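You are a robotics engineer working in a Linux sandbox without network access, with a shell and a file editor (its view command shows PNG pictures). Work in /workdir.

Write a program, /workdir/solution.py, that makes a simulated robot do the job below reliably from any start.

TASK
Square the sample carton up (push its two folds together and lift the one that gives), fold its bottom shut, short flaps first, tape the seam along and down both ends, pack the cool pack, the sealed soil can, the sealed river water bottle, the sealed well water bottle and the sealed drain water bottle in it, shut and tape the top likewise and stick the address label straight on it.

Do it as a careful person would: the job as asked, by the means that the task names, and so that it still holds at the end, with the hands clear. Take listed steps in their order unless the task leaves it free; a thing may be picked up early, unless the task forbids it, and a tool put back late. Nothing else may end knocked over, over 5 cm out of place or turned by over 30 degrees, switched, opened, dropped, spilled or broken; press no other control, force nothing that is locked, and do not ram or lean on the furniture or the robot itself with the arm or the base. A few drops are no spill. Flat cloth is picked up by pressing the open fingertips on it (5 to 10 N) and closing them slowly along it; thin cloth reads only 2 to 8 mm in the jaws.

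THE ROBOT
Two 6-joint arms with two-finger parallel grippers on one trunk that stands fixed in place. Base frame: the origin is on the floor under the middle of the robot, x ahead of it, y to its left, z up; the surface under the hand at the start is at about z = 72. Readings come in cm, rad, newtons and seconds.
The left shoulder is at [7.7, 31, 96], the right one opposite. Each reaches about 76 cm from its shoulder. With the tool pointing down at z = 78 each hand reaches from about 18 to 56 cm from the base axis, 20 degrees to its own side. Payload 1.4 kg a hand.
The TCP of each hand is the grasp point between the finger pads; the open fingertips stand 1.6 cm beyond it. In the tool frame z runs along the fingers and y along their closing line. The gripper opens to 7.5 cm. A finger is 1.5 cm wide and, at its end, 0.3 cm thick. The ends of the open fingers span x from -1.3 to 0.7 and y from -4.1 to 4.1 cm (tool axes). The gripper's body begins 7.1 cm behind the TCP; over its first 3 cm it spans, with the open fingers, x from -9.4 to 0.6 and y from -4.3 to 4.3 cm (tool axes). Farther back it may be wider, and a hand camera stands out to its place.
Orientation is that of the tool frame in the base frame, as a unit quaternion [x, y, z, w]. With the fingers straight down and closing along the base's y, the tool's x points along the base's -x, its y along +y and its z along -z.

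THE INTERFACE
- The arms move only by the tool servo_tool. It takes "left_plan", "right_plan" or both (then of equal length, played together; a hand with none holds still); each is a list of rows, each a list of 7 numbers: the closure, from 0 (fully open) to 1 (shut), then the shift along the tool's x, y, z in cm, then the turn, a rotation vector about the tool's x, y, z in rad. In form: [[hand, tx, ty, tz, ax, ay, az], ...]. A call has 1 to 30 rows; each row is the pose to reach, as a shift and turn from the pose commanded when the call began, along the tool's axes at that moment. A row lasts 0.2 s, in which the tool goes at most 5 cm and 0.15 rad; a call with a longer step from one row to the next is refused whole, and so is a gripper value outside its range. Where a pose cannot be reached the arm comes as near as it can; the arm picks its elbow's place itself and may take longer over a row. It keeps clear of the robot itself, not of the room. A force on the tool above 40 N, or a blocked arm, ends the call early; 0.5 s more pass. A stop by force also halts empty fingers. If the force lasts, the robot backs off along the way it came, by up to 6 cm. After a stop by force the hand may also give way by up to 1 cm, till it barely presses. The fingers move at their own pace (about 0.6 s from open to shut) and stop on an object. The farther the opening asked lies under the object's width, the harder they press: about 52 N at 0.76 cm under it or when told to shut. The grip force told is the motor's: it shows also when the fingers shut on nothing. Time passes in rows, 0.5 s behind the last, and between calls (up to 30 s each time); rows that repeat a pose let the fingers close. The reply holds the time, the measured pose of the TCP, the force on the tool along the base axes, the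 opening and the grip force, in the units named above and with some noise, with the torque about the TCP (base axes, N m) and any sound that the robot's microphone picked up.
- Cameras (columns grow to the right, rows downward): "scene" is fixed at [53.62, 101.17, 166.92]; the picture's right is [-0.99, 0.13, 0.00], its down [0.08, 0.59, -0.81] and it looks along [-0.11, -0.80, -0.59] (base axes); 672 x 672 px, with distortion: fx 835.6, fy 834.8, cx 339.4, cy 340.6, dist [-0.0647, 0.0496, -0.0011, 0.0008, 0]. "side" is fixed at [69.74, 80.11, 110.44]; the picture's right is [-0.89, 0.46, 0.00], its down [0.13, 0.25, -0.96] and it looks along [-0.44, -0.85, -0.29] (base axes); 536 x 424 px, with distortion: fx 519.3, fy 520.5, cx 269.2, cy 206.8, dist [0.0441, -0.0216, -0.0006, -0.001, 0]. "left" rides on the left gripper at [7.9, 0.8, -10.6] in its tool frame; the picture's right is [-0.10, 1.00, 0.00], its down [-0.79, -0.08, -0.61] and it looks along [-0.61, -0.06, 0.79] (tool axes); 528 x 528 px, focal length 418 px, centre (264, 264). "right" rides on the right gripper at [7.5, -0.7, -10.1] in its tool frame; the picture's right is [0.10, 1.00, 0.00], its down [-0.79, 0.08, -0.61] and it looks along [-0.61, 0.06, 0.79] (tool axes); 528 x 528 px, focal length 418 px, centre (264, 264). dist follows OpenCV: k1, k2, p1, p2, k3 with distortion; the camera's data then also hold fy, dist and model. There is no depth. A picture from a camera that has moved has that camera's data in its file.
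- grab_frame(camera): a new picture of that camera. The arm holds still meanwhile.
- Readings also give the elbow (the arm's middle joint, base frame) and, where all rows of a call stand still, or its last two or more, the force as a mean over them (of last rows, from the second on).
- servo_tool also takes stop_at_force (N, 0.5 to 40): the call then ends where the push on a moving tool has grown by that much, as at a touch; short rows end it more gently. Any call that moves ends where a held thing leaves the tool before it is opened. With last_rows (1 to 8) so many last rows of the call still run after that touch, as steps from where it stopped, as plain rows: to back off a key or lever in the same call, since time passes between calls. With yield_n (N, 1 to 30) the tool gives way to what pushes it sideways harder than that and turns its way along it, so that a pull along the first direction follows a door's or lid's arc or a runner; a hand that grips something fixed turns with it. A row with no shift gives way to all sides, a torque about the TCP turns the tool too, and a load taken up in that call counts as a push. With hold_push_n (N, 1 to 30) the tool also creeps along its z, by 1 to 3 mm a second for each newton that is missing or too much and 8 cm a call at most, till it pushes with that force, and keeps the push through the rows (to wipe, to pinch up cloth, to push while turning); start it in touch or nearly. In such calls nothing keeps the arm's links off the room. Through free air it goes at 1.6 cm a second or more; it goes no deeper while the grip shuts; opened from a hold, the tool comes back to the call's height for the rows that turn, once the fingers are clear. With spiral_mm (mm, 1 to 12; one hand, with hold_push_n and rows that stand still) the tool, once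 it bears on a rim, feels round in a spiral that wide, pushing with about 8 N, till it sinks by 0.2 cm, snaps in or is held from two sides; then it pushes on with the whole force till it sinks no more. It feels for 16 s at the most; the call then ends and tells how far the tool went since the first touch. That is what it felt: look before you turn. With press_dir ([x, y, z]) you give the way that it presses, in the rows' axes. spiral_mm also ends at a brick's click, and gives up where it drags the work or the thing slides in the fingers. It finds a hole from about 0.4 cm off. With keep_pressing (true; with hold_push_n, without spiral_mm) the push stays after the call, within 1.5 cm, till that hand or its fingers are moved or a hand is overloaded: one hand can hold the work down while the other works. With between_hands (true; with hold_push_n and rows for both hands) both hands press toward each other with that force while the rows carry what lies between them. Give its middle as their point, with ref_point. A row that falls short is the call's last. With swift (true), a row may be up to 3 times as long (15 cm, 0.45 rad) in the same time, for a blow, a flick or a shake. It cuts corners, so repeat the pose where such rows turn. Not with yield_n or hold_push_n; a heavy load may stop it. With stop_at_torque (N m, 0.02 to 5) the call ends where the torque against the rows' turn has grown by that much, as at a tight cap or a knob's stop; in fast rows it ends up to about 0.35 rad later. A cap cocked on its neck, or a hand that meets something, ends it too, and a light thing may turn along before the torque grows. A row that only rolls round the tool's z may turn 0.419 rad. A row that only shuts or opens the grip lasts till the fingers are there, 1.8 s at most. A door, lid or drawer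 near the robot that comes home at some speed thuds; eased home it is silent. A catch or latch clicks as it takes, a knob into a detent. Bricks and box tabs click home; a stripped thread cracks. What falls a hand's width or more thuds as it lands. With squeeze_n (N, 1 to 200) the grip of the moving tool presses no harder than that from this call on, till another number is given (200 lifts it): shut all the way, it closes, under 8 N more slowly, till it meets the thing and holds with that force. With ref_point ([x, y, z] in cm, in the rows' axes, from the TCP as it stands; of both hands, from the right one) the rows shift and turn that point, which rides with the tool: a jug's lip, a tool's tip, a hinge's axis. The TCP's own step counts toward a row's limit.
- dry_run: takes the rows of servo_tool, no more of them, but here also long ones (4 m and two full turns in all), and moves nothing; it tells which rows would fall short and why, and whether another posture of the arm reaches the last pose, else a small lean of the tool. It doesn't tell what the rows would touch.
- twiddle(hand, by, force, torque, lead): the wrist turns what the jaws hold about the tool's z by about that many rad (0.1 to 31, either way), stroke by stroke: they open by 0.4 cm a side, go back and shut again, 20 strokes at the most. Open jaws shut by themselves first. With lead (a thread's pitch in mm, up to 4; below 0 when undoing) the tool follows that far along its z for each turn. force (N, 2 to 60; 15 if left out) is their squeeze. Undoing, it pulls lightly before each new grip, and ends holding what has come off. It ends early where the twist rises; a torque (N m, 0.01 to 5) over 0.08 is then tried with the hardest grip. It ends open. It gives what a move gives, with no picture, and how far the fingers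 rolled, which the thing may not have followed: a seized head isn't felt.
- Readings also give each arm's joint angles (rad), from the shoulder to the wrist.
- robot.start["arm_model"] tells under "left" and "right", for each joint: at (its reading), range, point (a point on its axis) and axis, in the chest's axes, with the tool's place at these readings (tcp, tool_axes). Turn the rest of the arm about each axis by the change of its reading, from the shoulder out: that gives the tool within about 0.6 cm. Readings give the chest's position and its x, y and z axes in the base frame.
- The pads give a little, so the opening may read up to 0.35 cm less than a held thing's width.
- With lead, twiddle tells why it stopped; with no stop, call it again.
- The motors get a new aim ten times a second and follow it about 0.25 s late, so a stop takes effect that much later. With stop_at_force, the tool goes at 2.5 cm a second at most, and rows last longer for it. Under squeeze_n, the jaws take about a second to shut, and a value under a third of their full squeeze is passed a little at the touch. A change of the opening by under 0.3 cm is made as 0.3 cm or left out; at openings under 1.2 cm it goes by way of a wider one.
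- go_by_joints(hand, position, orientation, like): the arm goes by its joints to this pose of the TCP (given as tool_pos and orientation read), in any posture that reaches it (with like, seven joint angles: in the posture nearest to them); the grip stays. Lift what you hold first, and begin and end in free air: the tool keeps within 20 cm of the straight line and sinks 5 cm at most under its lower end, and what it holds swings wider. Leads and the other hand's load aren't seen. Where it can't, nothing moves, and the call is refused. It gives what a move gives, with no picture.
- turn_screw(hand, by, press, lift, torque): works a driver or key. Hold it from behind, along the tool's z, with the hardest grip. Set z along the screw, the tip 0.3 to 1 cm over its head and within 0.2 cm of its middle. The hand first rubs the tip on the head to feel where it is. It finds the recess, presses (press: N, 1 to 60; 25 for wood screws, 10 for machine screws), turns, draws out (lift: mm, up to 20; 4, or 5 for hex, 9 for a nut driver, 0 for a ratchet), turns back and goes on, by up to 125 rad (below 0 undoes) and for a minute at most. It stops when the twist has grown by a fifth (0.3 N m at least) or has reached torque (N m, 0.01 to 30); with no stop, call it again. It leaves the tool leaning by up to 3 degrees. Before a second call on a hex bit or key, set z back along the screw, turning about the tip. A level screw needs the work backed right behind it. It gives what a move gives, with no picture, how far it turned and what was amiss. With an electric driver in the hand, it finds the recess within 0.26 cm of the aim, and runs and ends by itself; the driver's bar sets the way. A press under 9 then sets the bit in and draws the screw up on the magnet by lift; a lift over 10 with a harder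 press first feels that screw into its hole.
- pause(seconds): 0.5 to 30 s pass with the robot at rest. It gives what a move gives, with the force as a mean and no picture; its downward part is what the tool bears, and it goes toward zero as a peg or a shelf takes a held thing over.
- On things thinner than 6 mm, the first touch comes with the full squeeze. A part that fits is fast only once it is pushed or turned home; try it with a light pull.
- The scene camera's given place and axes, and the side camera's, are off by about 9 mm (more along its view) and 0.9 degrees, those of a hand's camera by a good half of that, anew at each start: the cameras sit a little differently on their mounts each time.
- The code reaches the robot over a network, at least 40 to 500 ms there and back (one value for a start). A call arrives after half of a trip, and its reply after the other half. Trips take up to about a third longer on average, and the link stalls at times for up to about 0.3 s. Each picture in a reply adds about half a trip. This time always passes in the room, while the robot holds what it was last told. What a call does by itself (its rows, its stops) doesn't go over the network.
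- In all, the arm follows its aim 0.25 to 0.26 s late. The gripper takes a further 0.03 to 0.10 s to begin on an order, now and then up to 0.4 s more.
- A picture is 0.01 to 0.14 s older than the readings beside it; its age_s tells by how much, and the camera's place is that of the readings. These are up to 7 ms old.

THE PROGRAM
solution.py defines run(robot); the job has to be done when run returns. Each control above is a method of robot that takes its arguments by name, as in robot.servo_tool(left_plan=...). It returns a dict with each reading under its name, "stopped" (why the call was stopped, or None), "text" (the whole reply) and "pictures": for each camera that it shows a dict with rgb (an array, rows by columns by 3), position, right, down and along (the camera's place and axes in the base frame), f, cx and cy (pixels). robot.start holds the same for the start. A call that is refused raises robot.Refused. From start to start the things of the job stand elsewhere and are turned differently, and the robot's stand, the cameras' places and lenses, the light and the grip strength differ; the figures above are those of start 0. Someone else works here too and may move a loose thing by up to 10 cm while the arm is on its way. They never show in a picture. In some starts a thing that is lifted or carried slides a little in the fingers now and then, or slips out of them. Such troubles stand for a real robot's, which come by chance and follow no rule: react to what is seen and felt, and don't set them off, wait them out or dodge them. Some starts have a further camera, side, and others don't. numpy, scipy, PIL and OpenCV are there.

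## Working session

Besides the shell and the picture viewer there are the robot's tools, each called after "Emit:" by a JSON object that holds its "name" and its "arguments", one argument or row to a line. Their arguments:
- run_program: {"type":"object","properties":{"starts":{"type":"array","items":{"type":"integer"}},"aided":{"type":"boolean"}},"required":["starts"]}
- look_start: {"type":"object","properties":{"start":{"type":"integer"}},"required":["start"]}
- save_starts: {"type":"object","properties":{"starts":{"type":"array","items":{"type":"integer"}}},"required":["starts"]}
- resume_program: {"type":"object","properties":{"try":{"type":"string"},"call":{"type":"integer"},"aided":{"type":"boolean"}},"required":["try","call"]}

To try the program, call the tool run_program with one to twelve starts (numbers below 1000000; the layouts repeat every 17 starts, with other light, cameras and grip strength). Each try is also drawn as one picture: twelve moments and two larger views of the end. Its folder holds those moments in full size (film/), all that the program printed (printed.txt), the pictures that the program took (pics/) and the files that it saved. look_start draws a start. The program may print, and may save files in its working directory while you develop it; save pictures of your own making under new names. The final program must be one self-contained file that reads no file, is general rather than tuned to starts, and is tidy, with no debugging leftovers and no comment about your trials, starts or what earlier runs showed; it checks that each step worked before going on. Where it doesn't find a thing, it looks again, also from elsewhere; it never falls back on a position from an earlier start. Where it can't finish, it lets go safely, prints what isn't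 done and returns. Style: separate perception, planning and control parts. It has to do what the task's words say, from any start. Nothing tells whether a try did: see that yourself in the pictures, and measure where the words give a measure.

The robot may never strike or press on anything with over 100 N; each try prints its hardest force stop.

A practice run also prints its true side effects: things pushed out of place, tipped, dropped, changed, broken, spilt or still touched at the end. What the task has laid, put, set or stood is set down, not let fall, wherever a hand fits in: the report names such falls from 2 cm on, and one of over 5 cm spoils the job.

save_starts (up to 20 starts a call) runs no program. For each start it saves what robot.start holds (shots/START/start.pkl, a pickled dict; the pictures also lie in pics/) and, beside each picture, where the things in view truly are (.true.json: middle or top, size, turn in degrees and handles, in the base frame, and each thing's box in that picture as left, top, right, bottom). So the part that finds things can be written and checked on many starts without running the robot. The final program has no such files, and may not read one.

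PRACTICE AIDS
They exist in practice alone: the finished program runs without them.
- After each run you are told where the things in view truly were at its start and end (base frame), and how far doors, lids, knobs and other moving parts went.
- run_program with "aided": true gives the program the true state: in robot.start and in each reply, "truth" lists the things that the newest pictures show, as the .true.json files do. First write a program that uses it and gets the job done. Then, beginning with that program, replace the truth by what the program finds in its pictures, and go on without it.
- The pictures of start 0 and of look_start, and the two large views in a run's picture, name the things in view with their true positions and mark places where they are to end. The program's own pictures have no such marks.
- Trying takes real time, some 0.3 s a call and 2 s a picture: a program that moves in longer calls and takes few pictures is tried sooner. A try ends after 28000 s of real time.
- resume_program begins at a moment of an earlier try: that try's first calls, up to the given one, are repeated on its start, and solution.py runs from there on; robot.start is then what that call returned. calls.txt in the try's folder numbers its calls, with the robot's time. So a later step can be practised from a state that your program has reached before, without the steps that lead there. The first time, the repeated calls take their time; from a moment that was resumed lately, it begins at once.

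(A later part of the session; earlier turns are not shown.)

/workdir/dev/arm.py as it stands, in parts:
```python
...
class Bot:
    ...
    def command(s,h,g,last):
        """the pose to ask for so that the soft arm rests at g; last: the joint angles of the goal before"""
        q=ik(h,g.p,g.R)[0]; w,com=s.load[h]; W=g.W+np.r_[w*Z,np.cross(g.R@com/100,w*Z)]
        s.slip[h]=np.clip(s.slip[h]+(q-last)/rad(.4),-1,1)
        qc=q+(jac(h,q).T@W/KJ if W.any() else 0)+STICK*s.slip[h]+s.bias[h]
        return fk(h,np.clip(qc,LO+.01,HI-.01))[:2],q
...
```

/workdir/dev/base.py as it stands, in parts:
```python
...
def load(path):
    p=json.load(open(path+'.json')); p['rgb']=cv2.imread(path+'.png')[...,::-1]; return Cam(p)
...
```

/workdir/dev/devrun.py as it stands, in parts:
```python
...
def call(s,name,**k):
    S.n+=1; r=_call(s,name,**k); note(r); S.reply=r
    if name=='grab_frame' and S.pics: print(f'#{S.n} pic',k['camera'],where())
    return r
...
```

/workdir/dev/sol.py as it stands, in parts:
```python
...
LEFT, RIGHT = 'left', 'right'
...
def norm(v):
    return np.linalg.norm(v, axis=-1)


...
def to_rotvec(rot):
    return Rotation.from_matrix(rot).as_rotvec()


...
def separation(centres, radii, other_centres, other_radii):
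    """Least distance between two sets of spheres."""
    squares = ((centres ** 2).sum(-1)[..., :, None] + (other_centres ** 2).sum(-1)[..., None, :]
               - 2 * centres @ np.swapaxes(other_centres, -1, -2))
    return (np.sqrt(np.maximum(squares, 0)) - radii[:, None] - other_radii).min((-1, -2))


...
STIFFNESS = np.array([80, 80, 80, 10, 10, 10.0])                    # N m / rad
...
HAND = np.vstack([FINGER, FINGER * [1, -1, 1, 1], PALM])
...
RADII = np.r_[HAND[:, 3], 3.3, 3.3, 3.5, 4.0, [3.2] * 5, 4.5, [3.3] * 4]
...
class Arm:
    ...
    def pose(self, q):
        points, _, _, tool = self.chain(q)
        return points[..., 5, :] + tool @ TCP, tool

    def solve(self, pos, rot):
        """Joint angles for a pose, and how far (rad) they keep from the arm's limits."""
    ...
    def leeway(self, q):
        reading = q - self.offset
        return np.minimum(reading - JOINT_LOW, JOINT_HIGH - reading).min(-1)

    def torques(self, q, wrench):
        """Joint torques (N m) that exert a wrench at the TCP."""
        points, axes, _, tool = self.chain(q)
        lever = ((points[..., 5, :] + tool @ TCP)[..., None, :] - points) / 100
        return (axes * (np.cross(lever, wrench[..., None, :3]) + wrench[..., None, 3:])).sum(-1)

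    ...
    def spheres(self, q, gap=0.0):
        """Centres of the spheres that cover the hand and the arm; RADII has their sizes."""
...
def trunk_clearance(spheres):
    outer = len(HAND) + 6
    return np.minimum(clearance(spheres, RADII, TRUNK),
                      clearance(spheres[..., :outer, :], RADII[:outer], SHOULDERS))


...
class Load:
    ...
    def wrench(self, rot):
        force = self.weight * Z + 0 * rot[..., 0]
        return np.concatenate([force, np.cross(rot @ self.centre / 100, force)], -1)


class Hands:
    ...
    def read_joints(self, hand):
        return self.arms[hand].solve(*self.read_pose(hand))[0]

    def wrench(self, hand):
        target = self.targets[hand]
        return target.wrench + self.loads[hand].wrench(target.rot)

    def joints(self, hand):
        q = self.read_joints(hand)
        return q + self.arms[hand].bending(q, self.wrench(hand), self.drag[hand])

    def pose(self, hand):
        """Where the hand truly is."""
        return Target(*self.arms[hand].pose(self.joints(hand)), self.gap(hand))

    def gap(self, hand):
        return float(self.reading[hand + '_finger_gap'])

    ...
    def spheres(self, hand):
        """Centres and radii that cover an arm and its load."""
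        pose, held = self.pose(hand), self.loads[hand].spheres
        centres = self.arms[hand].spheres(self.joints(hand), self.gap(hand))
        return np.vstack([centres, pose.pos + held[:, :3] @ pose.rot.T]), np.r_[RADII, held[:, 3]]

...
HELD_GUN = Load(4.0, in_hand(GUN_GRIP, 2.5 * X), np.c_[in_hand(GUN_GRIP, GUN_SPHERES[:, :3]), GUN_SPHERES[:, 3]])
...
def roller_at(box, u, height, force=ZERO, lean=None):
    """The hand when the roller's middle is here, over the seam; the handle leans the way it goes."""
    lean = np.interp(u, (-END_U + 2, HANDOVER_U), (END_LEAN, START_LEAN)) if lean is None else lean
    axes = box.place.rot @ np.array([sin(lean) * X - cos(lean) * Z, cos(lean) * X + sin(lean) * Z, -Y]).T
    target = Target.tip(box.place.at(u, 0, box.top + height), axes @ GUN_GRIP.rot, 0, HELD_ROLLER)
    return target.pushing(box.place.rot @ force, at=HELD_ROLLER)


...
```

```bash
cd /workdir; cat src/e_*.py; cat src/b_robot.py; cat dev/devrun.py
```

```text
# =====================================================================================================
# Planning
# =====================================================================================================

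PARKED = np.array([-0.6, 0.0, 1.35, 1.1, 1.57, 0.0])
RANDOM = np.random.default_rng(1)
PAST_TIP = np.flatnonzero(FROM_TIP > 2.4)                           # spheres that must never touch the work
TAPER = np.clip(FROM_TIP / 10, 0.3, 1)[PAST_TIP]                    # near the tips less room will do
JOINT_SWEEP = np.array([45, 45, 38, 24, 18, 10.0])                  # cm that the hand goes for one rad


class World:
    """Everything on the table, as last seen."""

    def __init__(self):
        self.table = self.gun_home = None
        self.leaflet, self.feeder, self.gun, self.carton = Leaflet(), make_feeder(), make_gun(), make_flat_carton()
        self.bottles = [make_bottle(f'{water} water bottle', colour)
                        for water, colour in (('river', BLUE), ('well', GREEN), ('drain', RED))]
        self.items, self.packed = [make_cool_pack(), make_can()] + self.bottles, []

    def things(self):
        return [self.leaflet, self.feeder, self.gun, self.carton] + self.items

    def fixtures(self):
        """The obstacles that have to stay where they are."""
        return self.solids(self.carton, *self.items)

    def solids(self, *without):
        """All obstacles but these things. Until the leaflet is found, all space at its height is one."""
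        if self.leaflet.place is None:
            return [Solid([60, 0, TABLE_Z], [200, 200, Leaflet.HEIGHT + 1])]
        return self.table.surroundings() + [solid for thing in self.things() if thing.place is not None
                                            and thing not in without for solid in thing.solids()]


def room_left(arm, q, gap, solids, other=None, held=()):
    """How much room (cm) an arm has in these postures; only the fingertips may touch the table.

    `other` holds the other arm's spheres, `held` those of a load in the tool frame.
    """
    spheres = arm.spheres(q, gap)
    room = [trunk_clearance(spheres) - 1.5, clearance(spheres, RADII, solids),
            ((spheres[..., PAST_TIP, 2] - RADII[PAST_TIP] - TABLE_Z) / TAPER).min(-1)]
    if other is not None:
        room.append(separation(spheres, RADII, *other))
    if len(held):
        pos, rot = arm.pose(q)
        load = pos[..., None, :] + held[:, :3] @ np.swapaxes(rot, -1, -2)
        links = slice(len(HAND) + 4, None)
        room += [clearance(load, held[:, 3], [*solids, *TRUNK, *SHOULDERS]),
                 (load[..., 2] - held[:, 3] - TABLE_Z).min(-1),
                 separation(load, held[:, 3], spheres[..., links, :], RADII[links])]
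        if other is not None:
            room.append(separation(load, held[:, 3], *other))
    return np.min(room, 0)


def room_at_work(pos, rot, gap, work):
    """How much room a hand has at solids that only its fingertips may touch."""
    own = PAST_TIP < len(HAND)
    spheres, radii = hand_spheres(pos, rot, gap)[..., PAST_TIP[own], :], RADII[PAST_TIP[own]]
    return np.min([((solid.distance(spheres) - radii) / TAPER[own]).min(-1) for solid in work], 0)


def ease(arm, pos, rot, gap, solids, **conditions):
    """Like room_left, for poses of the tool; nearness to the joints' limits counts as lack of room."""
    q, leeway = arm.solve(pos, rot)
    room, gap = np.array(20 * leeway), np.broadcast_to(gap, leeway.shape).ravel()
    able = np.flatnonzero(leeway > 0)
    for batch in np.array_split(able, 1 + len(able) // 800) if len(able) else ():
        room.flat[batch] = np.minimum(room.flat[batch],
                                      room_left(arm, q.reshape(-1, 6)[batch], gap[batch], solids, **conditions))
    return room


def plan_route(arm, start, goal, room, wanted=3.0):
    """Postures from start to goal between which `room` (a function of postures) stays ample."""
    ends = np.array([start, goal])
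    end_room = np.minimum(room(ends), wanted) - 0.4

    def slack(q):
        away = (np.abs(q[..., None, :] - ends) * JOINT_SWEEP).max(-1)
        outward = arm.chain(q)[0][..., 4, :] - arm.base
        radial = (outward * heading(np.degrees(arm.sign * q[..., 0]))).sum(-1)
        return np.minimum(room(q) - np.minimum(wanted, (end_room + 0.1 * away).min(-1)), radial - 5)

    def free(a, b):
        line = np.linspace(a, b, 3 + int(norm((b - a) * JOINT_SWEEP) / 1.5))
        return slack(line[::6]).min() > 0 and slack(line).min() > 0

    if free(start, goal):
        return [start, goal]
    nodes = [ends]
    for pos, rot in zip(*arm.pose(ends)):
        shifts = grid((0, 4, 9, 16), (0, 4, 9, 16))[1:] @ [Z, -rot[:, 2]]
        q, leeway = arm.solve(pos + shifts, rot)
        nodes.append(q[leeway > 0.02])
    for spread in (0.15, 0.3, 0.6):
        nodes.append(start + RANDOM.uniform(-0.2, 1.2, (90, 1)) * (goal - start) + RANDOM.normal(0, spread, (90, 6))
                     - spread * np.array([0, 0.8, 0.3, 0, 0, 0]))
    nodes = np.vstack(nodes)
    nodes = nodes[((slack(nodes) > 0) & (arm.leeway(nodes) > 0.05)) | (np.arange(len(nodes)) < 2)]
    cost, checked = norm((nodes[:, None] - nodes) * JOINT_SWEEP) + 6, set()
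    cost[0, 1] = cost[1, 0] = np.inf
    for _ in range(700):
        before = dijkstra(cost, indices=1, return_predecessors=True)[1]
        if before[0] < 0:
            break
        route = [0]
        while route[-1] != 1:
            route.append(before[route[-1]])
        for a, b in zip(route, route[1:]):
            if (a, b) not in checked and not free(nodes[a], nodes[b]):
                cost[a, b] = cost[b, a] = np.inf
                break
            checked.add((a, b))
        else:
            return list(nodes[route])
    if wanted > 1.6:
        return plan_route(arm, start, goal, room, wanted / 2)
    raise Setback('no free way for the arm')


# ---- views

def in_sight(eyes, points, solids):
    """Whether no solid stands between each eye (n, 3) and each point (m, 3)."""
    shares = np.linspace(0.05, 0.9, 18)[:, None]
    lines = eyes[:, None, None] + shares * (points[:, None] - eyes[:, None, None])
    return clearance(lines, 0.0, [*solids, *TRUNK, *SHOULDERS]) > 0.6


def image_points(arm, mount, q, points):
    """Where points (m, 3) fall in a hand's camera: x / z, y / z and z, for each posture."""
    pos, rot = arm.pose(q)
    seen = (points - (pos + rot @ mount[0])[:, None]) @ (rot @ mount[1])
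    return np.concatenate([seen[..., :2] / np.maximum(seen[..., 2:], 1), seen[..., 2:]], -1)


def sample_views(arm, mount, points, distances, solids, other, count=3000, lowest=35):
    """Free postures whose camera looks at one of the points, and which of the points each one sees."""
    rise = np.degrees(np.arcsin(RANDOM.uniform(sin(lowest), 1, count)))
    axes = aim(RANDOM.uniform(0, 360, count), rise, RANDOM.uniform(0, 360, count))
    eye = RANDOM.choice(points, count) - RANDOM.uniform(*distances, (count, 1)) * axes[..., 2]
    rot = axes @ spin(0, -0.22) @ mount[1].T
    pos = eye - rot @ mount[0]
    free = ease(arm, pos, rot, FULL_GAP, solids, other=other) > 3.5
    q = arm.solve(pos[free], rot[free])[0]
    x, y, depth = np.moveaxis(image_points(arm, mount, q, points), -1, 0)
    framed = (depth > 10) & (np.abs(x) < 0.54) & (y > -0.54) & (y < np.where(np.abs(x) < 0.17, 0.2, -0.15))
    return q, framed, eye[free]


def calibration_views(arm, mount, landmarks, solids, other, count):
    """Postures whose views of the landmarks tell the most about the joints' offsets."""
    q, seen, eyes = sample_views(arm, mount, landmarks, (22, 48), solids, other)
    seen &= in_sight(eyes, landmarks, solids)
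    base = image_points(arm, mount, q, landmarks)
    changes = [image_points(arm, mount, q + step, landmarks) for step in np.diag(OFFSET_SPREAD)]
    changes += [image_points(arm, mount, q, landmarks + shift) for shift in (X, Y)]
    slopes = (np.stack(changes, -1) - base[..., None])[:, :, :2] * (300 * seen[..., None, None])
    news, known, chosen = np.einsum('nmia,nmib->nab', slopes, slopes), np.eye(8), []
    for _ in range(min(count, len(q))):
        best = np.trace(np.linalg.inv(known + news)[:, :6, :6] * np.outer(*[OFFSET_SPREAD * JOINT_SWEEP] * 2),
                        axis1=1, axis2=2).argmin()
        chosen.append(q[best])
        known, news[best] = known + news[best], 0
    return sorted(chosen, key=lambda posture: posture[5])


# =====================================================================================================
# Model of the robot
# =====================================================================================================

JOINT_LOW = np.array([-2.583, -1.536, 0.035, -1.536, 0.035, -2.059])
JOINT_HIGH = np.array([3.019, 2.059, 3.054, 1.536, 3.107, 2.059])
STIFFNESS = np.array([80, 80, 80, 10, 10, 10.0])                    # N m / rad
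STICTION = np.radians([0.3, 0.55, 0.5, 0.35, 0.5, 0.45])            # how far a moving joint trails
FLEX = np.array([1, 1, 1, 3, 3, 3]) / 1000                          # rad / N m, unseen by the motors
PLAY = np.array([2.6, 2.6, 2.6, 2, 4.5, 4.5]) / 1000                # rad to either side, unseen too
UPPER_ARM, FOREARM, WRIST = 26.4, np.array([24.5, 0, 6.0]), 7.4
TCP = np.array([4.4, 0, 16.63])                                     # from the wrist, in tool axes
FULL_GAP = 7.5

# Spheres that cover the hand: x, y, z, radius. A finger's y counts from its pad.
FINGER = np.array([
    [0.1, 0.2, 1.15, 0.5], [-0.1, 0.3, 0.2, 0.75], [-1.4, 0.3, -0.3, 0.6], [-0.3, 0.5, -1.2, 1.0],
    [-2.4, 0.5, -1.4, 0.9], [-0.6, 0.9, -2.9, 1.4], [-3.0, 0.8, -3.0, 1.3], [-5.2, 0.8, -3.4, 1.1],
    [-7.3, 1.0, -4.4, 1.1], [-0.8, 1.4, -5.0, 1.7], [-3.5, 1.4, -5.0, 1.7], [-6.2, 1.4, -5.4, 1.6],
    [-8.4, 1.5, -5.2, 1.3], [-0.9, 2.0, -6.6, 1.7], [-8.0, 2.0, -6.4, 1.6]])
PALM = np.array([[x, y, -7.6, 1.9] for x in (-1, -4.4, -7.8) for y in (-3, 0, 3)] + [
    [-8, 0, -10.3, 2], [-4.4, 0, -11, 3.1], [-4.4, 0, -14, 3.1], [-4.4, 0, -17, 3.3],
    [1, 0, -12.2, 0.9], [4.5, 0, -12.2, 0.9], [8.2, 0, -12, 1.9]])
HAND = np.vstack([FINGER, FINGER * [1, -1, 1, 1], PALM])
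HAND_SIDE = np.r_[np.ones(len(FINGER)), -np.ones(len(FINGER)), np.zeros(len(PALM))]
RADII = np.r_[HAND[:, 3], 3.3, 3.3, 3.5, 4.0, [3.2] * 5, 4.5, [3.3] * 4]
FROM_TIP = np.r_[norm(HAND[:, :3] - TIP), np.full(len(RADII) - len(HAND), 20.0)]

BEAM = Solid([3.8, 0, 82.4], [11.9, 43.3, 2.6])
TRUNK = [BEAM, Solid.post(0, 0, 6.5, 0, 85), Solid.post(-3.5, 0, 2.5, 85, 170)]
SHOULDERS = [Solid.post(6, y, 4.5, 85, 99) for y in (30, -30)]


def hand_spheres(pos, rot, gap):
    local = HAND[:, :3] + np.asarray(gap, float)[..., None, None] / 2 * HAND_SIDE[:, None] * Y
    return pos[..., None, :] + local @ np.swapaxes(rot, -1, -2)


class Arm:
    """Kinematics of one arm. Methods take single postures or arrays of them."""

    def __init__(self, side):
        self.sign = -1 if side == LEFT else 1
        self.base = np.array([6.0, -30.0 * self.sign, 96.0])
        self.offset = np.zeros(6)            # true joint angles less their readings

    def chain(self, q):
        """Points on the six joint axes, the axes, the forearm's axes and the tool's."""
        yaw = spin(2, self.sign * q[..., 0])
        shoulder = self.base + 2 * yaw[..., 0]
        elbow = shoulder + UPPER_ARM * (yaw @ spin(1, q[..., 1]))[..., 2]
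        forearm = yaw @ spin(1, q[..., 1] + q[..., 2] - math.pi / 2)
        knuckle = elbow + forearm @ FOREARM
        link = forearm @ spin(1, q[..., 3])
        wrist = knuckle + WRIST * link[..., 0]
        tool = (link @ spin(2, self.sign * (math.pi / 2 - q[..., 4])) @ spin(0, self.sign * q[..., 5])
                @ spin(1, math.pi / 2))
        points = np.stack([self.base + 0 * wrist, shoulder, elbow, knuckle, wrist, wrist], -2)
        axes = np.stack([self.sign * yaw[..., 2], yaw[..., 1], yaw[..., 1], yaw[..., 1],
                         -self.sign * link[..., 2], self.sign * tool[..., 2]], -2)
        return points, axes, forearm, tool

    def pose(self, q):
        points, _, _, tool = self.chain(q)
        return points[..., 5, :] + tool @ TCP, tool

    def solve(self, pos, rot):
        """Joint angles for a pose, and how far (rad) they keep from the arm's limits."""
        d = pos - rot @ TCP - self.base
        yaw = np.arctan2(d[..., 1], d[..., 0])
        out = heading(np.degrees(yaw))
        x, y, z = (np.broadcast_to(rot[..., i], d.shape) for i in range(3))
        sideways = np.arcsin(np.clip((z * np.cross(Z, out)).sum(-1), -1, 1))
        dip = np.arctan2(-z[..., 2], (z * out).sum(-1))
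        radial = np.hypot(d[..., 0], d[..., 1]) - 2 - WRIST * np.cos(dip)
        rise = d[..., 2] + WRIST * np.sin(dip)
        span, length = np.hypot(radial, rise), norm(FOREARM)
        bend = np.arccos(np.clip((span ** 2 - UPPER_ARM ** 2 - length ** 2) / (2 * UPPER_ARM * length), -1, 1))
        lift = np.arctan2(radial, rise) - np.arctan2(length * np.sin(bend), UPPER_ARM + length * np.cos(bend))
        elbow = bend + math.atan2(FOREARM[2], FOREARM[0])
        up = out * np.sin(dip)[..., None] + Z * np.cos(dip)[..., None]
        roll = np.arctan2((y * up).sum(-1), -(x * up).sum(-1))
        pitch = wrap(dip - lift - elbow + math.pi / 2, 2 * math.pi)
        q = np.stack([self.sign * yaw, lift, elbow, pitch, math.pi / 2 - self.sign * sideways,
                      self.sign * roll], -1)
        return q, np.minimum(self.leeway(q), np.minimum(UPPER_ARM + length - span, norm(d[..., :2]) - 6) / 10)

    def leeway(self, q):
        reading = q - self.offset
        return np.minimum(reading - JOINT_LOW, JOINT_HIGH - reading).min(-1)

    def torques(self, q, wrench):
        """Joint torques (N m) that exert a wrench at the TCP."""
        points, axes, _, tool = self.chain(q)
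        lever = ((points[..., 5, :] + tool @ TCP)[..., None, :] - points) / 100
        return (axes * (np.cross(lever, wrench[..., None, :3]) + wrench[..., None, 3:])).sum(-1)

    def weight_torques(self, q):
        """Joint torques (N m) that bear the arm's own weight."""
        points, axes, _, tool = self.chain(q)
        shoulder, elbow, knuckle, wrist = (points[..., i, :] for i in range(1, 5))
        links = ((12.0, (shoulder + elbow) / 2, 2), (8.5, (elbow + knuckle) / 2, 3),
                 (4.5, (knuckle + wrist) / 2, 4), (9.0, wrist + 5 * tool[..., 2], 6))
        return sum(weight * (axes * np.cross(centre[..., None, :] - points, Z / 100)).sum(-1)
                   * (np.arange(6) < bearers) for weight, centre, bearers in links)

    def bending(self, q, wrench, drag):
        """True joint angles less their readings, in this posture and under this wrench."""
        torques = self.weight_torques(q) + self.torques(q, wrench)
        return self.offset - FLEX * torques - PLAY * np.tanh(torques / 0.12 + drag * [3, 0, 0, 0, 0, 0])

    def spheres(self, q, gap=0.0):
        """Centres of the spheres that cover the hand and the arm; RADII has their sizes."""
        points, axes, forearm, tool = self.chain(q)
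        shoulder, elbow, knuckle, wrist = (points[..., i, :] for i in range(1, 5))
        up, crook = -self.sign * axes[..., 4, :], elbow + FOREARM[2] * forearm[..., 2]
        links = ([wrist + 3.5 * up, wrist + 6.5 * up, (wrist + knuckle) / 2 + 2 * up]
                 + [knuckle + (crook - knuckle) * t for t in np.arange(6) / 5]
                 + [elbow + (shoulder - elbow) * t for t in np.arange(5) / 5])
        return np.concatenate([hand_spheres(wrist + tool @ TCP, tool, gap), np.stack(links, -2)], -2)


def trunk_clearance(spheres):
    outer = len(HAND) + 6
    return np.minimum(clearance(spheres, RADII, TRUNK),
                      clearance(spheres[..., :outer, :], RADII[:outer], SHOULDERS))


"""dev harness: logging, checkpoints, truth. dev/todo.py: RESUME=(try,call) or None; main(job)"""
import sys,os,glob,pickle,shutil,traceback,time
import sol
from sol import *
np.set_printoptions(precision=1,suppress=True,linewidth=200)
class S: n=0; truth={}; last={}; job=None; free=[]; pics=False; watch=False; shown={}; at=np.zeros(5)
short=lambda n:n.replace('sample ','').replace('sealed ','').replace('red ','').replace('carton leaflet','leaflet')
def note(r):
    if 'truth' in r: S.last={short(x['name']):x for x in r['truth']}; S.truth.update(S.last)
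f=lambda v,n=1:','.join(f'{x:.{n}f}' for x in v)
def where():
    fr=[x for x in traceback.extract_stack() if x.filename.endswith(('sol.py','todo.py')) and x.name not in ('call','send','play','move','follow','grip','take','relax','settle','travel','main','<lambda>')]
    return f'{fr[-1].name}:{fr[-1].lineno}' if fr else 'todo'
_call,_send=Hands.call,Hands.send
def call(s,name,**k):
    S.n+=1; r=_call(s,name,**k); note(r); S.reply=r
    if name=='grab_frame' and S.pics: print(f'#{S.n} pic',k['camera'],where())
    return r
def send(s,rows,opt):
    err=''
    try: _send(s,rows,opt)
    except Stopped as e: err='STOP '+str(e)[:90]; raise
    finally:
        out=[]
        for h,(_,_,g) in rows[-1].items():
            p=s.pose(h); out.append(f"{h[0].upper()} {f(g.point(),0)} e{f(p.point()-g.point())} a{np.degrees(norm(to_rotvec(p.rot@g.rot.T))):.0f} g{s.gap(h):.1f}"+(f' F{f(g.wrench[:3],0)}' if g.wrench.any() else ''))
            if not g.wrench.any() and not s.loads[h].weight and not err: S.free.append((h,s.arms[h].solve(*s.command[h])[0],s.read_joints(h),s.drag[h].copy(),where()))
            if h==RIGHT and s.loads[h].weight>3 and isinstance(S.job.world.carton,Box): b=S.job.world.carton; out.append('roller '+f(b.place.local(p.point(HELD_ROLLER))-b.top*Z)+roller_truth(b))
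        x=[l[:110] for l in S.reply['text'].split('\n') if not l.startswith(('t:','stops so far','stopped in','left_','right_','chest','left joints allow','right joints allow'))]
        print(f'#{S.n}',where(),' | '.join(out),err,*x)
        if S.watch and 'carton' in S.last: flaps(True)
Hands.call,Hands.send=call,send
mark=lambda r:[r['t']/20,*r['left_tool_pos'],*r['right_tool_pos'],*r['left_orientation'],*r['right_orientation']]
def lookup(r):
    best=(9e9,)
    for p in sorted(glob.glob('/workdir/runs/*/state/index.txt')):
        for l in open(p):
            n,*m=map(float,l.split()); d=norm(np.array(m)-mark(r))
            if d<best[0]+.002: best=d,p.replace('index.txt',f'{int(n)}.pkl'),int(n)
    print('resume',best); return best[1:]
def checkpoint(tag=''):
    os.makedirs('state',exist_ok=True); h=S.job.hands; r,h.robot=h.robot,None; h.reading={k:v for k,v in h.reading.items() if k!='pictures'}
    pickle.dump((S.job.__dict__,S.truth,S.last),open(f'state/{S.n}.pkl','wb')); h.robot=r
    open('state/index.txt','a').write(' '.join(map(str,[S.n,*mark(h.reading)]))+'\n'); print(f'== checkpoint {S.n} {tag} t={h.reading["t"]:.0f}')
def snap(cam='scene'): S.job.hands.call('grab_frame',camera=cam)
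def say(*a): print(*a); print(*a,file=S.out)
def off(thing):
    x=S.truth.get(thing.name)
    if x is None or thing.place is None: return np.full(3,np.nan)
    d=thing.place.numbers-[*x['centre'][:2],x['yaw']]; return np.r_[d[:2],wrap(d[2],thing.period) if thing.period else 0]
def flaps(news=False):
    c=S.truth['carton']; s=f"   T {c['centre']} yaw {c['yaw']:.0f} tilt {c['tilt']}{'' if 'carton' in S.last else ' (old)'} |"
    for k,x in sorted(S.last.items()):
        if 'now' in x and k.startswith('carton'):
            w=k.split()[1:]; key=w[0][0].upper()+w[1][0]
            if not news or abs(S.shown.get(key,0)-x['now'])>1.5: s+=' '+key+f"={x['now']:.0f}"; S.shown[key]=x['now']
    now=np.r_[c['centre'],c['yaw']/4,c['tilt']/4]
    if not news or not s.endswith('|') or norm(now-S.at)>.35: print(s); S.at=now
def run(robot):
    for n in ('todo','sol'): shutil.copy(f'/workdir/dev/{n}.py',f'{n}_copy.py')
    S.out=sys.stdout; sys.stdout=open('log.txt','w',buffering=1)
    import todo
    try:
        cls=getattr(sol,'Job',Worker)
        if robot.start.get('t',1)>0.01:
            p,n=lookup(robot.start); d,S.truth,S.last=pickle.load(open(p,'rb'))
            S.job=cls.__new__(cls); S.job.__dict__.update(d); S.job.hands.robot=robot; S.n=n
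        else: S.job=cls(robot); note(robot.start)
        todo.main(S.job)
    except Exception:
        say('ABORT',''.join(traceback.format_exception(*sys.exc_info())[-3:])[-600:])
        try: snap()
        except Exception: pass
    finally:
        checkpoint('end'); pickle.dump(S.free,open('free.pkl','wb')); sys.stdout=S.out
def true_box(box):
    T=S.truth; c={k:np.array(T['carton'+k]['centre']) if 'carton'+k in S.last else None for k in ('',' back wall',' left wall',' right wall')}
    f,b,l,r=c.values(); yaw=T['carton']['yaw']
    if box.lying:
        sh=[x['now'] for k,x in S.last.items() if k in('carton left wall','carton right wall')]
        return np.array([*T['carton']['centre'][:2],yaw,sh[0] if sh else np.nan,0,0,0,0])
    mid=(f+b)/2 if f is not None and b is not None else (l+r)/2 if l is not None and r is not None else np.full(3,np.nan)
    yaw=box.place.yaw+wrap(yaw-box.place.yaw,180); sh=[x['now'] for k,x in S.last.items() if k in('carton left wall','carton right wall')]
    s=(bearing(b-f)-yaw)%180 if f is not None and b is not None else np.nan
    end='bottom' if box.on_flaps else 'top'; names=('right','back','left','front') if box.on_flaps else ('right','front','left','back')
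    return np.array([*mid[:2],yaw,s]+[S.last.get(f'carton {n} {end} flap',{}).get('now',np.nan) for n in names])
def boxerr(tag=''):
    b=S.job.world.carton; t=true_box(b); print('   box',tag,b.numbers,'err',b.numbers-t,S.job.scores.get('box'))

def roller_truth(b): return ''
```

```bash
cd /workdir; cat tmp/f2.py; cat tmp/plan.py | head -50; dev/lq 088_start0 30 220; grep -n "def way" -A22 src/l_erect.py; grep -n "def style" -A14 src/l_erect.py
```

```text
import sys; sys.path.insert(0,'/workdir/dev')
from sol import *
np.set_printoptions(precision=2,suppress=True,linewidth=200)
arms={h:Arm(h) for h in HANDS}; L,R=arms[LEFT],arms[RIGHT]
def comp(arm,t,d=-Z):
    q=arm.solve(t.pos,t.rot)[0]; w=t.pushing(10*d).wrench
    return norm(arm.pose(q+arm.torques(q,w)/STIFFNESS)[0]-t.pos)/10
for W in (Place(42,-12,-60),Place(42,-20,-52)):
 for box in (Box(W,90),Box(W,90).upright()):
  g=roller_at(box,HANDOVER_U,1.2); S=np.vstack([R.spheres(R.solve(g.pos,g.rot)[0],2.2),g.pos+HELD_GUN.spheres[:,:3]@g.rot.T]); r=np.r_[RADII,HELD_GUN.spheres[:,3]]
  print(W.numbers,box.on_flaps)
  for u in (-5,-7):
    out=[]
    for dip in (35,45,55,62):
        t=over_long_flap(box,FAR_SIDE,90,u,box.place.aim(0,dip),4.6)[0]; q,lee=L.solve(t.pos,t.rot)
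        out.append(f'dip{dip} lee{lee:.2f} sep{separation(L.spheres(q,4.6),RADII,S,r):.1f} c{comp(L,t):.2f}')
    print(' ',u,*out,sep=' | ')
  other=taping_spheres(R,box); out=[]
  for st in itertools.product((1,-2,-5),(-20,-35,-50,-65),(26,35,45),(0,-40,40,-80)):
    t=pin_down(box,*st)[1]; q,lee=L.solve(t.pos,t.rot)
    if lee>.05:
        s=separation(L.spheres(q,0),RADII,*other)
        if s>.5: out.append((round(comp(L,t),2),round(float(s),1),st))
  print('  pins',sorted(out)[:6])
import sys,glob,pickle,time; sys.path.insert(0,'/workdir/dev')
from sol import *
np.set_printoptions(precision=1,suppress=True,linewidth=220)
short=lambda n:n.replace('sample ','').replace('sealed ','').replace('red ','').replace('carton leaflet','leaflet')
ARMS={h:Arm(h) for h in HANDS}
def world_of(n):
    T={short(k):v for k,v in pickle.load(open(glob.glob(f'/workdir/runs/05[23]_start{n}/data.pkl')[0],'rb'))[2].items()}; w=World()
    for t in w.things():
        if t.name in T: t.place=Place(*T[t.name]['centre'][:2],T[t.name]['yaw'])
    tb=Place(*w.gun.place.origin[:2],round((w.gun.place.yaw-10)/45)*45).moved(8.35,35); w.table=Table(tb,np.array([32,55])); w.leaflet.place=tb.moved(20.1,-25.4,-90)
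    return w
def why(h,t,solids=(),work=(),other=None,held=None,tag=''):
    arm=ARMS[h]; q,lee=arm.solve(t.pos,t.rot); S=arm.spheres(q,t.gap); o,r=S[PAST_TIP],RADII[PAST_TIP]; d={'ik':20*lee,'trunk':trunk_clearance(S)-1.5,'table':((o[:,2]-r-72)/TAPER).min()}
    if len(solids): d['solids']=clearance(S,RADII,solids)
    if len(work):
        m=np.array([(s.distance(o)-r)/TAPER for s in work]); i,k=np.unravel_index(m.argmin(),m.shape); k=PAST_TIP[k]; d[f'work{i}@{HAND[k,:3] if k<len(HAND) else k}']=m.min()
    if other is not None: d['other']=separation(S,RADII,*other)
    d['all']=room_left(arm,q,t.gap,solids,other,() if held is None else held)
    print('   ',tag,{k:round(float(v),1) for k,v in d.items() if v<3},np.degrees(q).round())
#228 approach:2126 L 44,-6,102 e0.1,0.2,-1.2 a2 g5.6 
#230 shut_longs:2590 L 44,-6,97 e0.2,0.4,-0.0 a1 g5.6 | R 38,-18,96 e0.1,0.1,0.1 a1 g0.0 
#231 shut_longs:2591 L 39,-7,91 e0.4,-0.7,0.2 a2 g5.5 F-0,-0,-7 | R 41,-16,91 e0.2,0.4,0.0 a1 g0.0 F0,0,-7 
   T [35.0, -16.2, 85.1] yaw -59 tilt 90 | Bb=90 Fb=90 Lb=90 Rb=90
#232 bear_down:726 L 39,-7,91 e0.4,-0.8,0.4 a2 g5.6 F0,0,-16 
   box  [ 41.4 -12.5 -60.9  91.8  90.   90.7  90.   89.9] err [-0.6 -0.5 -1.9  1.9  0.   0.4  0.  -0.4] (np.float64(1.0704225352112675), 2)
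== checkpoint 237 shut t=588
#246 take_gun:2656 R -4,-54,86 e0.1,-0.5,-0.2 a0 g2.2 | roller 29.4,-48.4,-2.8 
   off leafl[-1.  -0.2 -1. ] addre[-0.7 -0.4 -0.4] tape [-0.6  0.7 -1.4] cool [-0.6 -0.3 -1. ] soil [-0.4 -0.5  0. ] river[-0.3 -0.4  0. ] well [ 8.  -5.6  0. ] drain[-0.6 -0.5  0. ]
== checkpoint 247 take t=612
#248 tape_seam:2682 R 46,-43,100 e0.2,0.2,-0.4 a1 g2.2 | roller 18.3,-11.2,-6.9 
#249 tape_seam:2682 R 52,-26,105 e0.2,0.6,-0.4 a1 g2.2 | roller 16.5,0.3,-5.4 
#250 tape_seam:2682 R 52,-26,105 e0.3,-0.3,-0.3 a1 g2.2 | roller 17.4,-0.0,-5.3 
#251 roll:2670 R 50,-23,105 e-0.2,0.2,0.1 a1 g2.2 F-3,5,0 | roller 12.5,0.1,-4.9  heard: rip
#252 roll:2670 R 49,-22,107 e-0.0,-0.2,-0.3 a1 g2.2 F-3,5,0 | roller 12.5,-0.2,-2.8  heard: rip
#253 roll:2670 R 49,-22,110 e-1.4,3.0,0.8 a9 g2.2 F-3,5,0 | roller 6.9,0.5,0.9  heard: rip, rip
#254 roll:2670 R 48,-21,111 e-0.3,0.2,-0.3 a2 g2.2 F0,0,-6 | roller 9.2,-0.4,0.9  heard: rip
#255 roll:2670 R 45,-15,110 e0.2,-0.9,0.0 a2 g2.2 F0,0,-6 | roller 4.9,-0.4,0.9  heard: rip, rip, rip
#258 tape_seam:2692 L 44,-4,90 e0.3,-0.1,0.5 a2 g0.0 F0,0,-3 
#259 bear_down:726 L 44,-4,90 e0.4,-0.2,0.7 a2 g0.0 F0,0,-16 
#260 roll:2670 R 35,3,106 e0.4,-1.1,0.5 a2 g2.2 F0,0,-6 | roller -4.2,-0.4,1.0  heard: rip, rip, rip, rip, rip
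#261 roll:2670 R 32,8,105 e0.3,-1.1,-0.3 a1 g2.2 F0,0,-6 | roller -8.2,-0.5,0.7 STOP right hand out of reach, approached as far as the arm can right hand out of reach, approached as far as the arm can: row 9 (row 9: the 
ABORT   File "/workdir/dev/devrun.py", line 21, in send
    try: _send(s,rows,opt)
         ~~~~~^^^^^^^^^^^^
  File "/workdir/dev/sol.py", line 798, in send
    raise Stopped(trouble)
sol.Stopped: right hand out of reach, approached as far as the arm can

== checkpoint 262 end t=664
13:    def way(self, motion, subject, **conditions):
14-        return motion.way(subject, *self.style(motion, subject, **conditions))
15-
16-    def slide_flat(self, goal):
17-        """Slide the flat carton to a place under a fingertip of each hand."""
18-        hands, world, flat = self.hands, self.world, self.world.carton
19-        for _ in range(5):
20-            if flat.place.moved(8).distance(goal.moved(8)) < 1.2 and abs(wrap(flat.place.yaw - goal.yaw)) < 4:
21-                return
22-            path, ways = slide_path(world, goal), None
23-            for count in (9, 5) if path else ():
24-                ways = ways or plan_slide(world, self.arms, path[:count], world.solids(flat))
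25-            if not ways:
26-                raise Setback('no way to slide the carton')
27-            self.approach(**{hand: way[0].raised(5) for hand, way in ways.items()})
28-            self.confirm(flat, *HANDS)
29-            hands.move(**{hand: way[0].raised(1.2) for hand, way in ways.items()})
30-            hands.move(CREEP, ramp=0.7, **{hand: [way[0], way[0].pushing(-4 * Z)] for hand, way in ways.items()})
31-            hands.move(1.2, **{hand: [b.pushing(2.2 * unit(b.pos - a.pos + 1e-6) - 4 * Z) for a, b in zip(way, way[1:])]
32-                               for hand, way in ways.items()})
33-            hands.move(**{hand: [way[-1], way[-1].raised(7)] for hand, way in ways.items()})
34-            flat.place = path[len(ways[LEFT]) - 1]
35-            self.find(flat)
5:    def style(self, motion, subject, **conditions):
6-        """The best style for a motion among the things as they stand."""
7-        solids = self.world.solids(self.world.carton)
8-        (style,), (room,) = motion.rate(self.arms[motion.hand], subject, solids, **conditions)
9-        if room < -1:
10-            raise Setback('no room for the hand')
11-        return style
12-
13-    def way(self, motion, subject, **conditions):
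14-        return motion.way(subject, *self.style(motion, subject, **conditions))
15-
16-    def slide_flat(self, goal):
17-        """Slide the flat carton to a place under a fingertip of each hand."""
18-        hands, world, flat = self.hands, self.world, self.world.carton
19-        for _ in range(5):
```

```bash
cd /workdir; grep -n "261" runs/088_start0/calls.txt | cut -c1-600; grep -rn "out of reach" runs/088_start0/*.txt | cut -c1-700; cat > tmp/f3.py <<'EOF'
import sys,pickle; sys.path.insert(0,'/workdir/dev')
from sol import *
np.set_printoptions(precision=2,suppress=True,linewidth=200)
d=pickle.load(open('/workdir/runs/088_start0/state/262.pkl','rb'))[0]; h=d['hands']; w=d['world']; box=w.carton
L,R=h.arms[LEFT],h.arms[RIGHT]
print({k:v for k,v in h.reading.items() if 'text' in k or 'reach' in k or k=='stopped'})
for name,qL,qR in (('true',h.joints(LEFT),h.joints(RIGHT)),('cmd',L.solve(*h.command[LEFT])[0],R.solve(*h.command[RIGHT])[0])):
    A,B=L.spheres(qL,0),R.spheres(qR,2.2); D=norm(A[:,None]-B)-RADII[:,None]-RADII; i,j=np.unravel_index(D.argmin(),D.shape)
    print(name,D.min(),i,j,len(HAND),np.degrees(qL),np.degrees(qR),R.leeway(qR))
for u in (-6,-8,-9.4,-11,-12.4):
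    t=roller_at(box,u,1,-6*Z); q,lee=R.solve(t.pos,t.rot); wr=t.wrench+HELD_GUN.wrench(t.rot); qc=q+R.torques(q,wr)/STIFFNESS
    print(u,np.degrees(q),lee,np.degrees(qc),R.leeway(qc),separation(R.spheres(qc,2.2),RADII,L.spheres(L.solve(*h.command[LEFT])[0],0),RADII))
EOF
python3 tmp/f3.py
```

```text
100:100 261.8 s servo_tool
261:261 664.5 s servo_tool
runs/088_start0/log.txt:36:#261 roll:2670 R 32,8,105 e0.3,-1.1,-0.3 a1 g2.2 F0,0,-6 | roller -8.2,-0.5,0.7 STOP right hand out of reach, approached as far as the arm can right hand out of reach, approached as far as the arm can: row 9 (row 9: the arm would meet the other arm; sho heard: rip
runs/088_start0/log.txt:42:sol.Stopped: right hand out of reach, approached as far as the arm can
runs/088_start0/printed.txt:6:sol.Stopped: right hand out of reach, approached as far as the arm can
{'stopped': None, 'text': "t: 664.5\nleft_tool_pos: [44.8, -2.7, 90.78]\nleft_orientation: [0.637, 0.566, -0.379, 0.361]\nleft_force: [-0.3, 0.2, 19.4]\nleft_moment: [-0.12, 0.05, 0.06]\nleft_finger_gap: 0.0\nleft_grasp_force: 38.1\nleft_joint angles: [0.464, 0.593, 0.0, 1.613, 0.304, 0.597, -0.881]\nleft_elbow: [21.02, 22.5, 117.91]\nright_tool_pos: [30.75, 6.68, 105.84]\nright_orientation: [-0.449, 0.611, -0.219, 0.614]\nright_force: [0.8, -3.1, 0.8]\nright_moment: [-0.5, -0.19, 0.08]\nright_finger_gap: 2.18\nright_grasp_force: 51.6\nright_joint angles: [1.342, 0.152, 0.0, 2.033, -0.321, 2.604, -0.723]\nright_elbow: [7.39, -24.19, 122.09]\nright hand out of reach, approached as far as the arm can: row 9 (row 9: the arm would meet the other arm; short by 0.5 cm and 0.017 rad)\nright joints allow a turn about the tool's z of: [0.349, 0.0]\nchest position: [-0.02, 0.01, 96.0]\nchest axes: [[1.0, 0.0, 0.0003], [0.0, 1.0, 0.0], [-0.0003, 0.0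, 1.0]]\nheard: rip", 'right hand out of reach, approached as far as the arm can': 'row 9 (row 9: the arm would meet the other arm; short by 0.5 cm and 0.017 rad)'}
true 5.11024288450926 52 27 46 [ 26.59  33.14  92.75  16.1   31.89 -49.25] [ 76.12   8.7  116.43 -16.73 147.86 -38.8 ] 0.5109689510831581
cmd 5.012558388720983 53 27 46 [ 26.3   39.11  96.64  26.98  44.6  -50.53] [ 76.85   8.59 116.5  -18.13 149.06 -41.28] 0.49011165947562585
-6 [ 67.92  -3.02 120.27 -10.62 137.72 -30.48] 0.6880267633953823 [ 67.92  -2.64 120.66 -10.27 136.8  -28.09] 0.7039676274617088 5.749805772430464
-8 [ 73.73   4.84 116.95 -14.57 144.74 -35.46] 0.5655103463838449 [ 73.73   5.16 117.24 -14.97 143.68 -32.51] 0.5839328823520478 4.84512321148489
-9.4 [ 77.06  10.64 114.1  -17.37 148.88 -39.33] 0.49315994613596326 [ 77.06  10.94 114.33 -18.27 147.76 -36.01] 0.5127552344492616 4.3045960260051395
-11 [ 79.16  14.39 110.69 -17.13 151.2  -40.08] 0.45264590116933334 [ 79.16  14.68 110.88 -18.28 150.04 -36.64] 0.47296865155633094 3.2628441202137752
-12.4 [ 80.44  16.59 107.61 -15.5  152.42 -39.22] 0.43139104450836996 [ 80.44  16.88 107.79 -16.73 151.22 -35.78] 0.4522864661517185 2.0697021523693566
```

```bash
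cd /workdir/dev; cp todo.py todo_main.py; cat > todo.py <<'EOF'
from devrun import *
import re
def main(j):
    h=j.hands; L,R=j.arms[LEFT],j.arms[RIGHT]; rng=np.random.default_rng(0); out=[]
    qL=h.read_joints(LEFT); SL=L.spheres(qL,h.gap(LEFT)); pos0,rot0=h.command[RIGHT]
    for n in range(3):
        print(h.call('dry_run',right_plan=[[1,0,0,0,0,0,0],[1,0,0,3*n,0,0,0],[1,0,10*n,3*n,0,0,0],[1,-10*n,10*n,3*n,0,0,0],[1,-10*n,-10*n,3*n,0,0,0]])['text'])
    q0=R.solve(pos0,rot0)[0]
    while len(out)<260:
        q=q0+rng.normal(0,1,6)*[.3,.4,.4,.6,.6,1.2]
        if R.leeway(q)<.15: continue
        S=R.spheres(q,2.2); s=separation(S,RADII,SL,RADII)
        if not -1<s<9 or trunk_clearance(S)<6: continue
        p,r=R.pose(q)
        if abs(R.solve(p,r)[0]-q).max()>.01: continue
        # approach from a posture swung away from the other arm
        away=q.copy(); away[0]-=.7; away0=q0.copy(); away0[0]-=.7
        rows=[]
        for k in (away0,away,q):
            p,r=R.pose(k); rows.append([1-2.2/7.5,*((p-pos0)@rot0).tolist(),*to_rotvec(rot0.T@r).tolist()])
        try: t=h.call('dry_run',right_plan=rows)['text']
        except Setback as e: t=str(e)
        out.append((q,s,t))
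    pickle.dump((qL,L.solve(*h.command[LEFT])[0],h.gap(LEFT),out),open('probe.pkl','wb'))
    for q,s,t in out[:12]: print(round(s,1),t[:300])
EOF
./build
```

```text
(no output)
```

Emit:
{"name": "resume_program", "arguments": {
  "try": "088_start0",
  "call": 262,
  "aided": true
}}

```text
start 0: the program ran to its end; ended at 748 s after 263 calls; force stops 0; side effects: pk carton back bottom is still touched; pk gun is still touched; picture: runs/089_start0/film.png
truly, at the start (base frame, cm): sample carton middle [33.1, -17.5, 72.2], turned -135.0 degrees; cool pack middle [42.3, 8.6, 73.2], turned 6.0 degrees; sample carton inside top [29.9, -14.4, 80.3], turned -135.0 degrees; sealed soil can middle [56.1, 17.0, 73.6], turned 168.0 degrees; sealed river water bottle middle [47.8, 19.6, 75.8], turned -160.0 degrees; sealed well water bottle middle [51.8, 4.6, 75.8], turned -162.0 degrees; sealed drain water bottle middle [63.6, 8.0, 75.8], turned 31.0 degrees; address label middle [61.7, -6.6, 79.5], turned -135.0 degrees; sample carton left top flap middle [41.8, -21.2, 72.8], turned to 0.0 degrees (shut 90.0, open 0.0); sample carton front top flap middle [39.5, -24.0, 72.2], turned to 0.0 degrees (shut 90.0, open 0.0); sample carton left wall middle [35.6, -15.1, 72.8], turned to 2.0 degrees (shut 90.0, open 0.0); sample carton back top flap middle [28.2, -35.3, 73.1], turned to 0.0 degrees (shut 90.0, open 0.0); sample carton left bottom flap middle [29.4, -8.9, 72.8], turned to 0.0 degrees (shut 90.0, open 0.0); sample carton back wall middle [21.8, -28.8, 73.1], turned to 178.0 degrees (shut 90.0, open 0.0); sample carton front bottom flap middle [26.6, -11.1, 72.2], turned to 0.0 degrees (shut 90.0, open 0.0); sample carton back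 bottom flap middle [15.3, -22.4, 73.1], turned to 0.0 degrees (shut 90.0, open 0.0)
truly, at the end (base frame, cm): sample carton middle [35.0, -16.2, 85.1], turned -59.0 degrees; cool pack middle [64.6, -33.7, 73.2], turned 41.0 degrees; sealed soil can middle [56.1, 17.0, 73.6], turned 168.0 degrees; sealed river water bottle middle [47.8, 19.6, 75.8], turned -160.0 degrees; sealed well water bottle middle [48.0, 13.6, 75.8], turned -166.0 degrees; sealed drain water bottle middle [63.6, 8.0, 75.8], turned 31.0 degrees; address label middle [61.7, -6.6, 79.5], turned -135.0 degrees; sample carton left bottom flap middle [38.0, -5.5, 89.8], turned to 90.0 degrees (shut 90.0, open 0.0); sample carton back bottom flap middle [45.5, -9.9, 90.2], turned to 90.3 degrees (shut 90.0, open 0.0); red tape gun middle [32.4, 2.1, 103.7], turned -57.0 degrees; sample carton back wall middle [49.0, -7.8, 85.1], turned to 90.5 degrees (shut 90.0, open 0.0); sample carton left wall middle [35.9, -2.0, 85.1], turned to 89.5 degrees (shut 90.0, open 0.0); sample carton front bottom flap middle [38.4, -14.1, 90.2], turned to 90.3 degrees (shut 90.0, open 0.0); sample carton back top flap middle [49.0, -7.8, 76.0], turned to 0.6 degrees (shut 90.0, open 0.0); sample carton left top flap middle [35.9, -1.9, 76.4], turned to -1.0 degrees (shut 90.0, open 0.0); label feeder middle [63.6, -8.4, 75.7], turned -135.0 degrees
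truly, parts that move: sample carton left top flap turns from 90 (shut) to 0 (open) degrees: 0 at the start, -1.2 to 0 on the way, -1 at the end; sample carton front top flap turns from 90 (shut) to 0 (open) degrees: 0 at the start, 0 to 0 on the way, 0 at the end; sample carton left wall turns from 90 (shut) to 0 (open) degrees: 2 at the start, 2 to 89.6 on the way, 89.5 at the end; sample carton back top flap turns from 90 (shut) to 0 (open) degrees: 0 at the start, 0 to 1.2 on the way, 0.6 at the end; sample carton left bottom flap turns from 90 (shut) to 0 (open) degrees: 0 at the start, 0 to 90 on the way, 90 at the end; sample carton back wall turns from 90 (shut) to 0 (open) degrees: 178 at the start, 90.4 to 178 on the way, 90.5 at the end; sample carton front bottom flap turns from 90 (shut) to 0 (open) degrees: 0 at the start, 0 to 90.3 on the way, 90.3 at the end; sample carton back bottom flap turns from 90 (shut) to 0 (open) degrees: 0 at the start, 0 to 90.3 on the way, 90.3 at the end
```

```bash
cd /workdir; cut -c1-520 runs/089_start0/log.txt | head -50
```

```text
resume (np.float64(0.038742741255617), '/workdir/runs/088_start0/state/262.pkl', 262)
every row is in reach
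right hand would fall short: row 2, 3, 4, 5 (row 2: the arm would meet the other arm; short by 3.1 cm and 0.0 rad; no clear posture reaches the last pose from here; it does with the tool turned by [-0.087, 0.401, 0.332] rad about the base axes)
right hand would fall short: row 2, 3, 4, 5 (row 2: the arm would meet the other arm; short by 6.1 cm and 0.0 rad; no clear posture reaches the last pose from here; it does with the tool turned by [0.157, -0.297, 0.401] rad about the base axes)
5.1 every row is in reach
6.1 every row is in reach
4.2 every row is in reach
3.2 every row is in reach
2.8 every row is in reach
8.3 every row is in reach
3.0 right hand would fall short: row 3 (row 3: the arm would meet the other arm; short by 12.7 cm and 0.279 rad; no clear posture reaches the last pose from here; it does with the tool turned by [0.209, -0.105, 0.122] rad about the base axes)
7.2 every row is in reach
4.4 every row is in reach
2.9 right hand would fall short: row 3 (row 3: the arm would meet the other arm; short by 19.1 cm and 0.401 rad; another posture of the arm reaches the last pose)
-0.3 right hand would fall short: row 3 (row 3: the arm would meet the other arm; short by 17.8 cm and 0.332 rad; no clear posture reaches the last pose from here)
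1.1 right hand would fall short: row 3 (row 3: the arm would meet the other arm; short by 29.6 cm and 0.559 rad; no clear posture reaches the last pose from here; it does with the tool turned by [0.07, 0.052, 0.244] rad about the base axes)
== checkpoint 525 end t=664
```

```bash
cd /workdir; cat > tmp/f4.py <<'EOF'
import sys,pickle,re; sys.path.insert(0,'/workdir/dev')
from sol import *
np.set_printoptions(precision=1,suppress=True,linewidth=200)
d=pickle.load(open('/workdir/runs/088_start0/state/262.pkl','rb'))[0]; h=d['hands']
L,R=h.arms[LEFT],h.arms[RIGHT]
qL,qLc,g,out=pickle.load(open('/workdir/runs/089_start0/probe.pkl','rb'))
A=L.spheres(qLc,g); rows=[]
for q,s,t in out:
    if 'every row' in t: bad=0
    elif 'row 3 (row 3: the arm would meet the other' in t: bad=1
    else: continue
    B=R.spheres(q,2.2); D=norm(A[:,None]-B)-RADII[:,None]-RADII; i,j=np.unravel_index(D.argmin(),D.shape)
    p,r=R.pose(q); G=p+HELD_GUN.spheres[:,:3]@r.T; gs=separation(G,HELD_GUN.spheres[:,3],A,RADII)
    rows.append((D.min(),gs,bad,i,j))
rows=np.array(rows); print(len(rows),rows[:,2].sum())
for lo in range(-1,9): m=(rows[:,0]>=lo)&(rows[:,0]<lo+1); print(lo,m.sum(),rows[m,2].mean().round(2))
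print('bad with big sep'); print(rows[(rows[:,2]==1)&(rows[:,0]>3)])
print('ok with small sep'); print(rows[(rows[:,2]==0)&(rows[:,0]<2)])
EOF
python3 tmp/f4.py
```

```text
260 67.0
-1 7 0.71
0 23 0.74
1 21 0.71
2 24 0.42
3 33 0.12
4 25 0.16
5 22 0.0
6 17 0.0
7 29 0.0
8 21 0.0
bad with big sep
[[ 4.   1.6  1.  55.  12. ]
 [ 3.6  3.   1.  54.  45. ]
 [ 4.6  4.5  1.  55.  47. ]
 [ 4.9  5.5  1.  55.  45. ]
 [ 3.   0.4  1.  54.  27. ]
 [ 4.1  0.1  1.  55.  13. ]
 [ 5.  -2.2  1.  49.  15. ]
 [ 3.1  2.9  1.  55.  27. ]]
ok with small sep
[[ 1.4 -3.3  0.  30.  16. ]
 [ 0.   0.6  0.  36.   0. ]
 [-0.6  2.1  0.  27.  14. ]
 [ 1.9 -3.2  0.  52.  45. ]
 [-1.1 -3.8  0.  33.   1. ]
 [ 1.1 -1.   0.  36.  15. ]
 [ 0.8 -3.2  0.  36.  16. ]
 [-0.2  0.5  0.  36.  15. ]
 [ 1.7 -3.2  0.  51.   3. ]
 [ 0.6  1.   0.  51.  45. ]
 [ 0.8  8.6  0.  53.  45. ]
 [ 1.7 -1.5  0.  51.   0. ]
 [ 0.6 -4.1  0.  52.   9. ]
 [-2.  -2.5  0.  36.  16. ]
 [ 1.8 -3.2  0.  51.  32. ]
 [ 0.9  4.8  0.  38.  13. ]]
```

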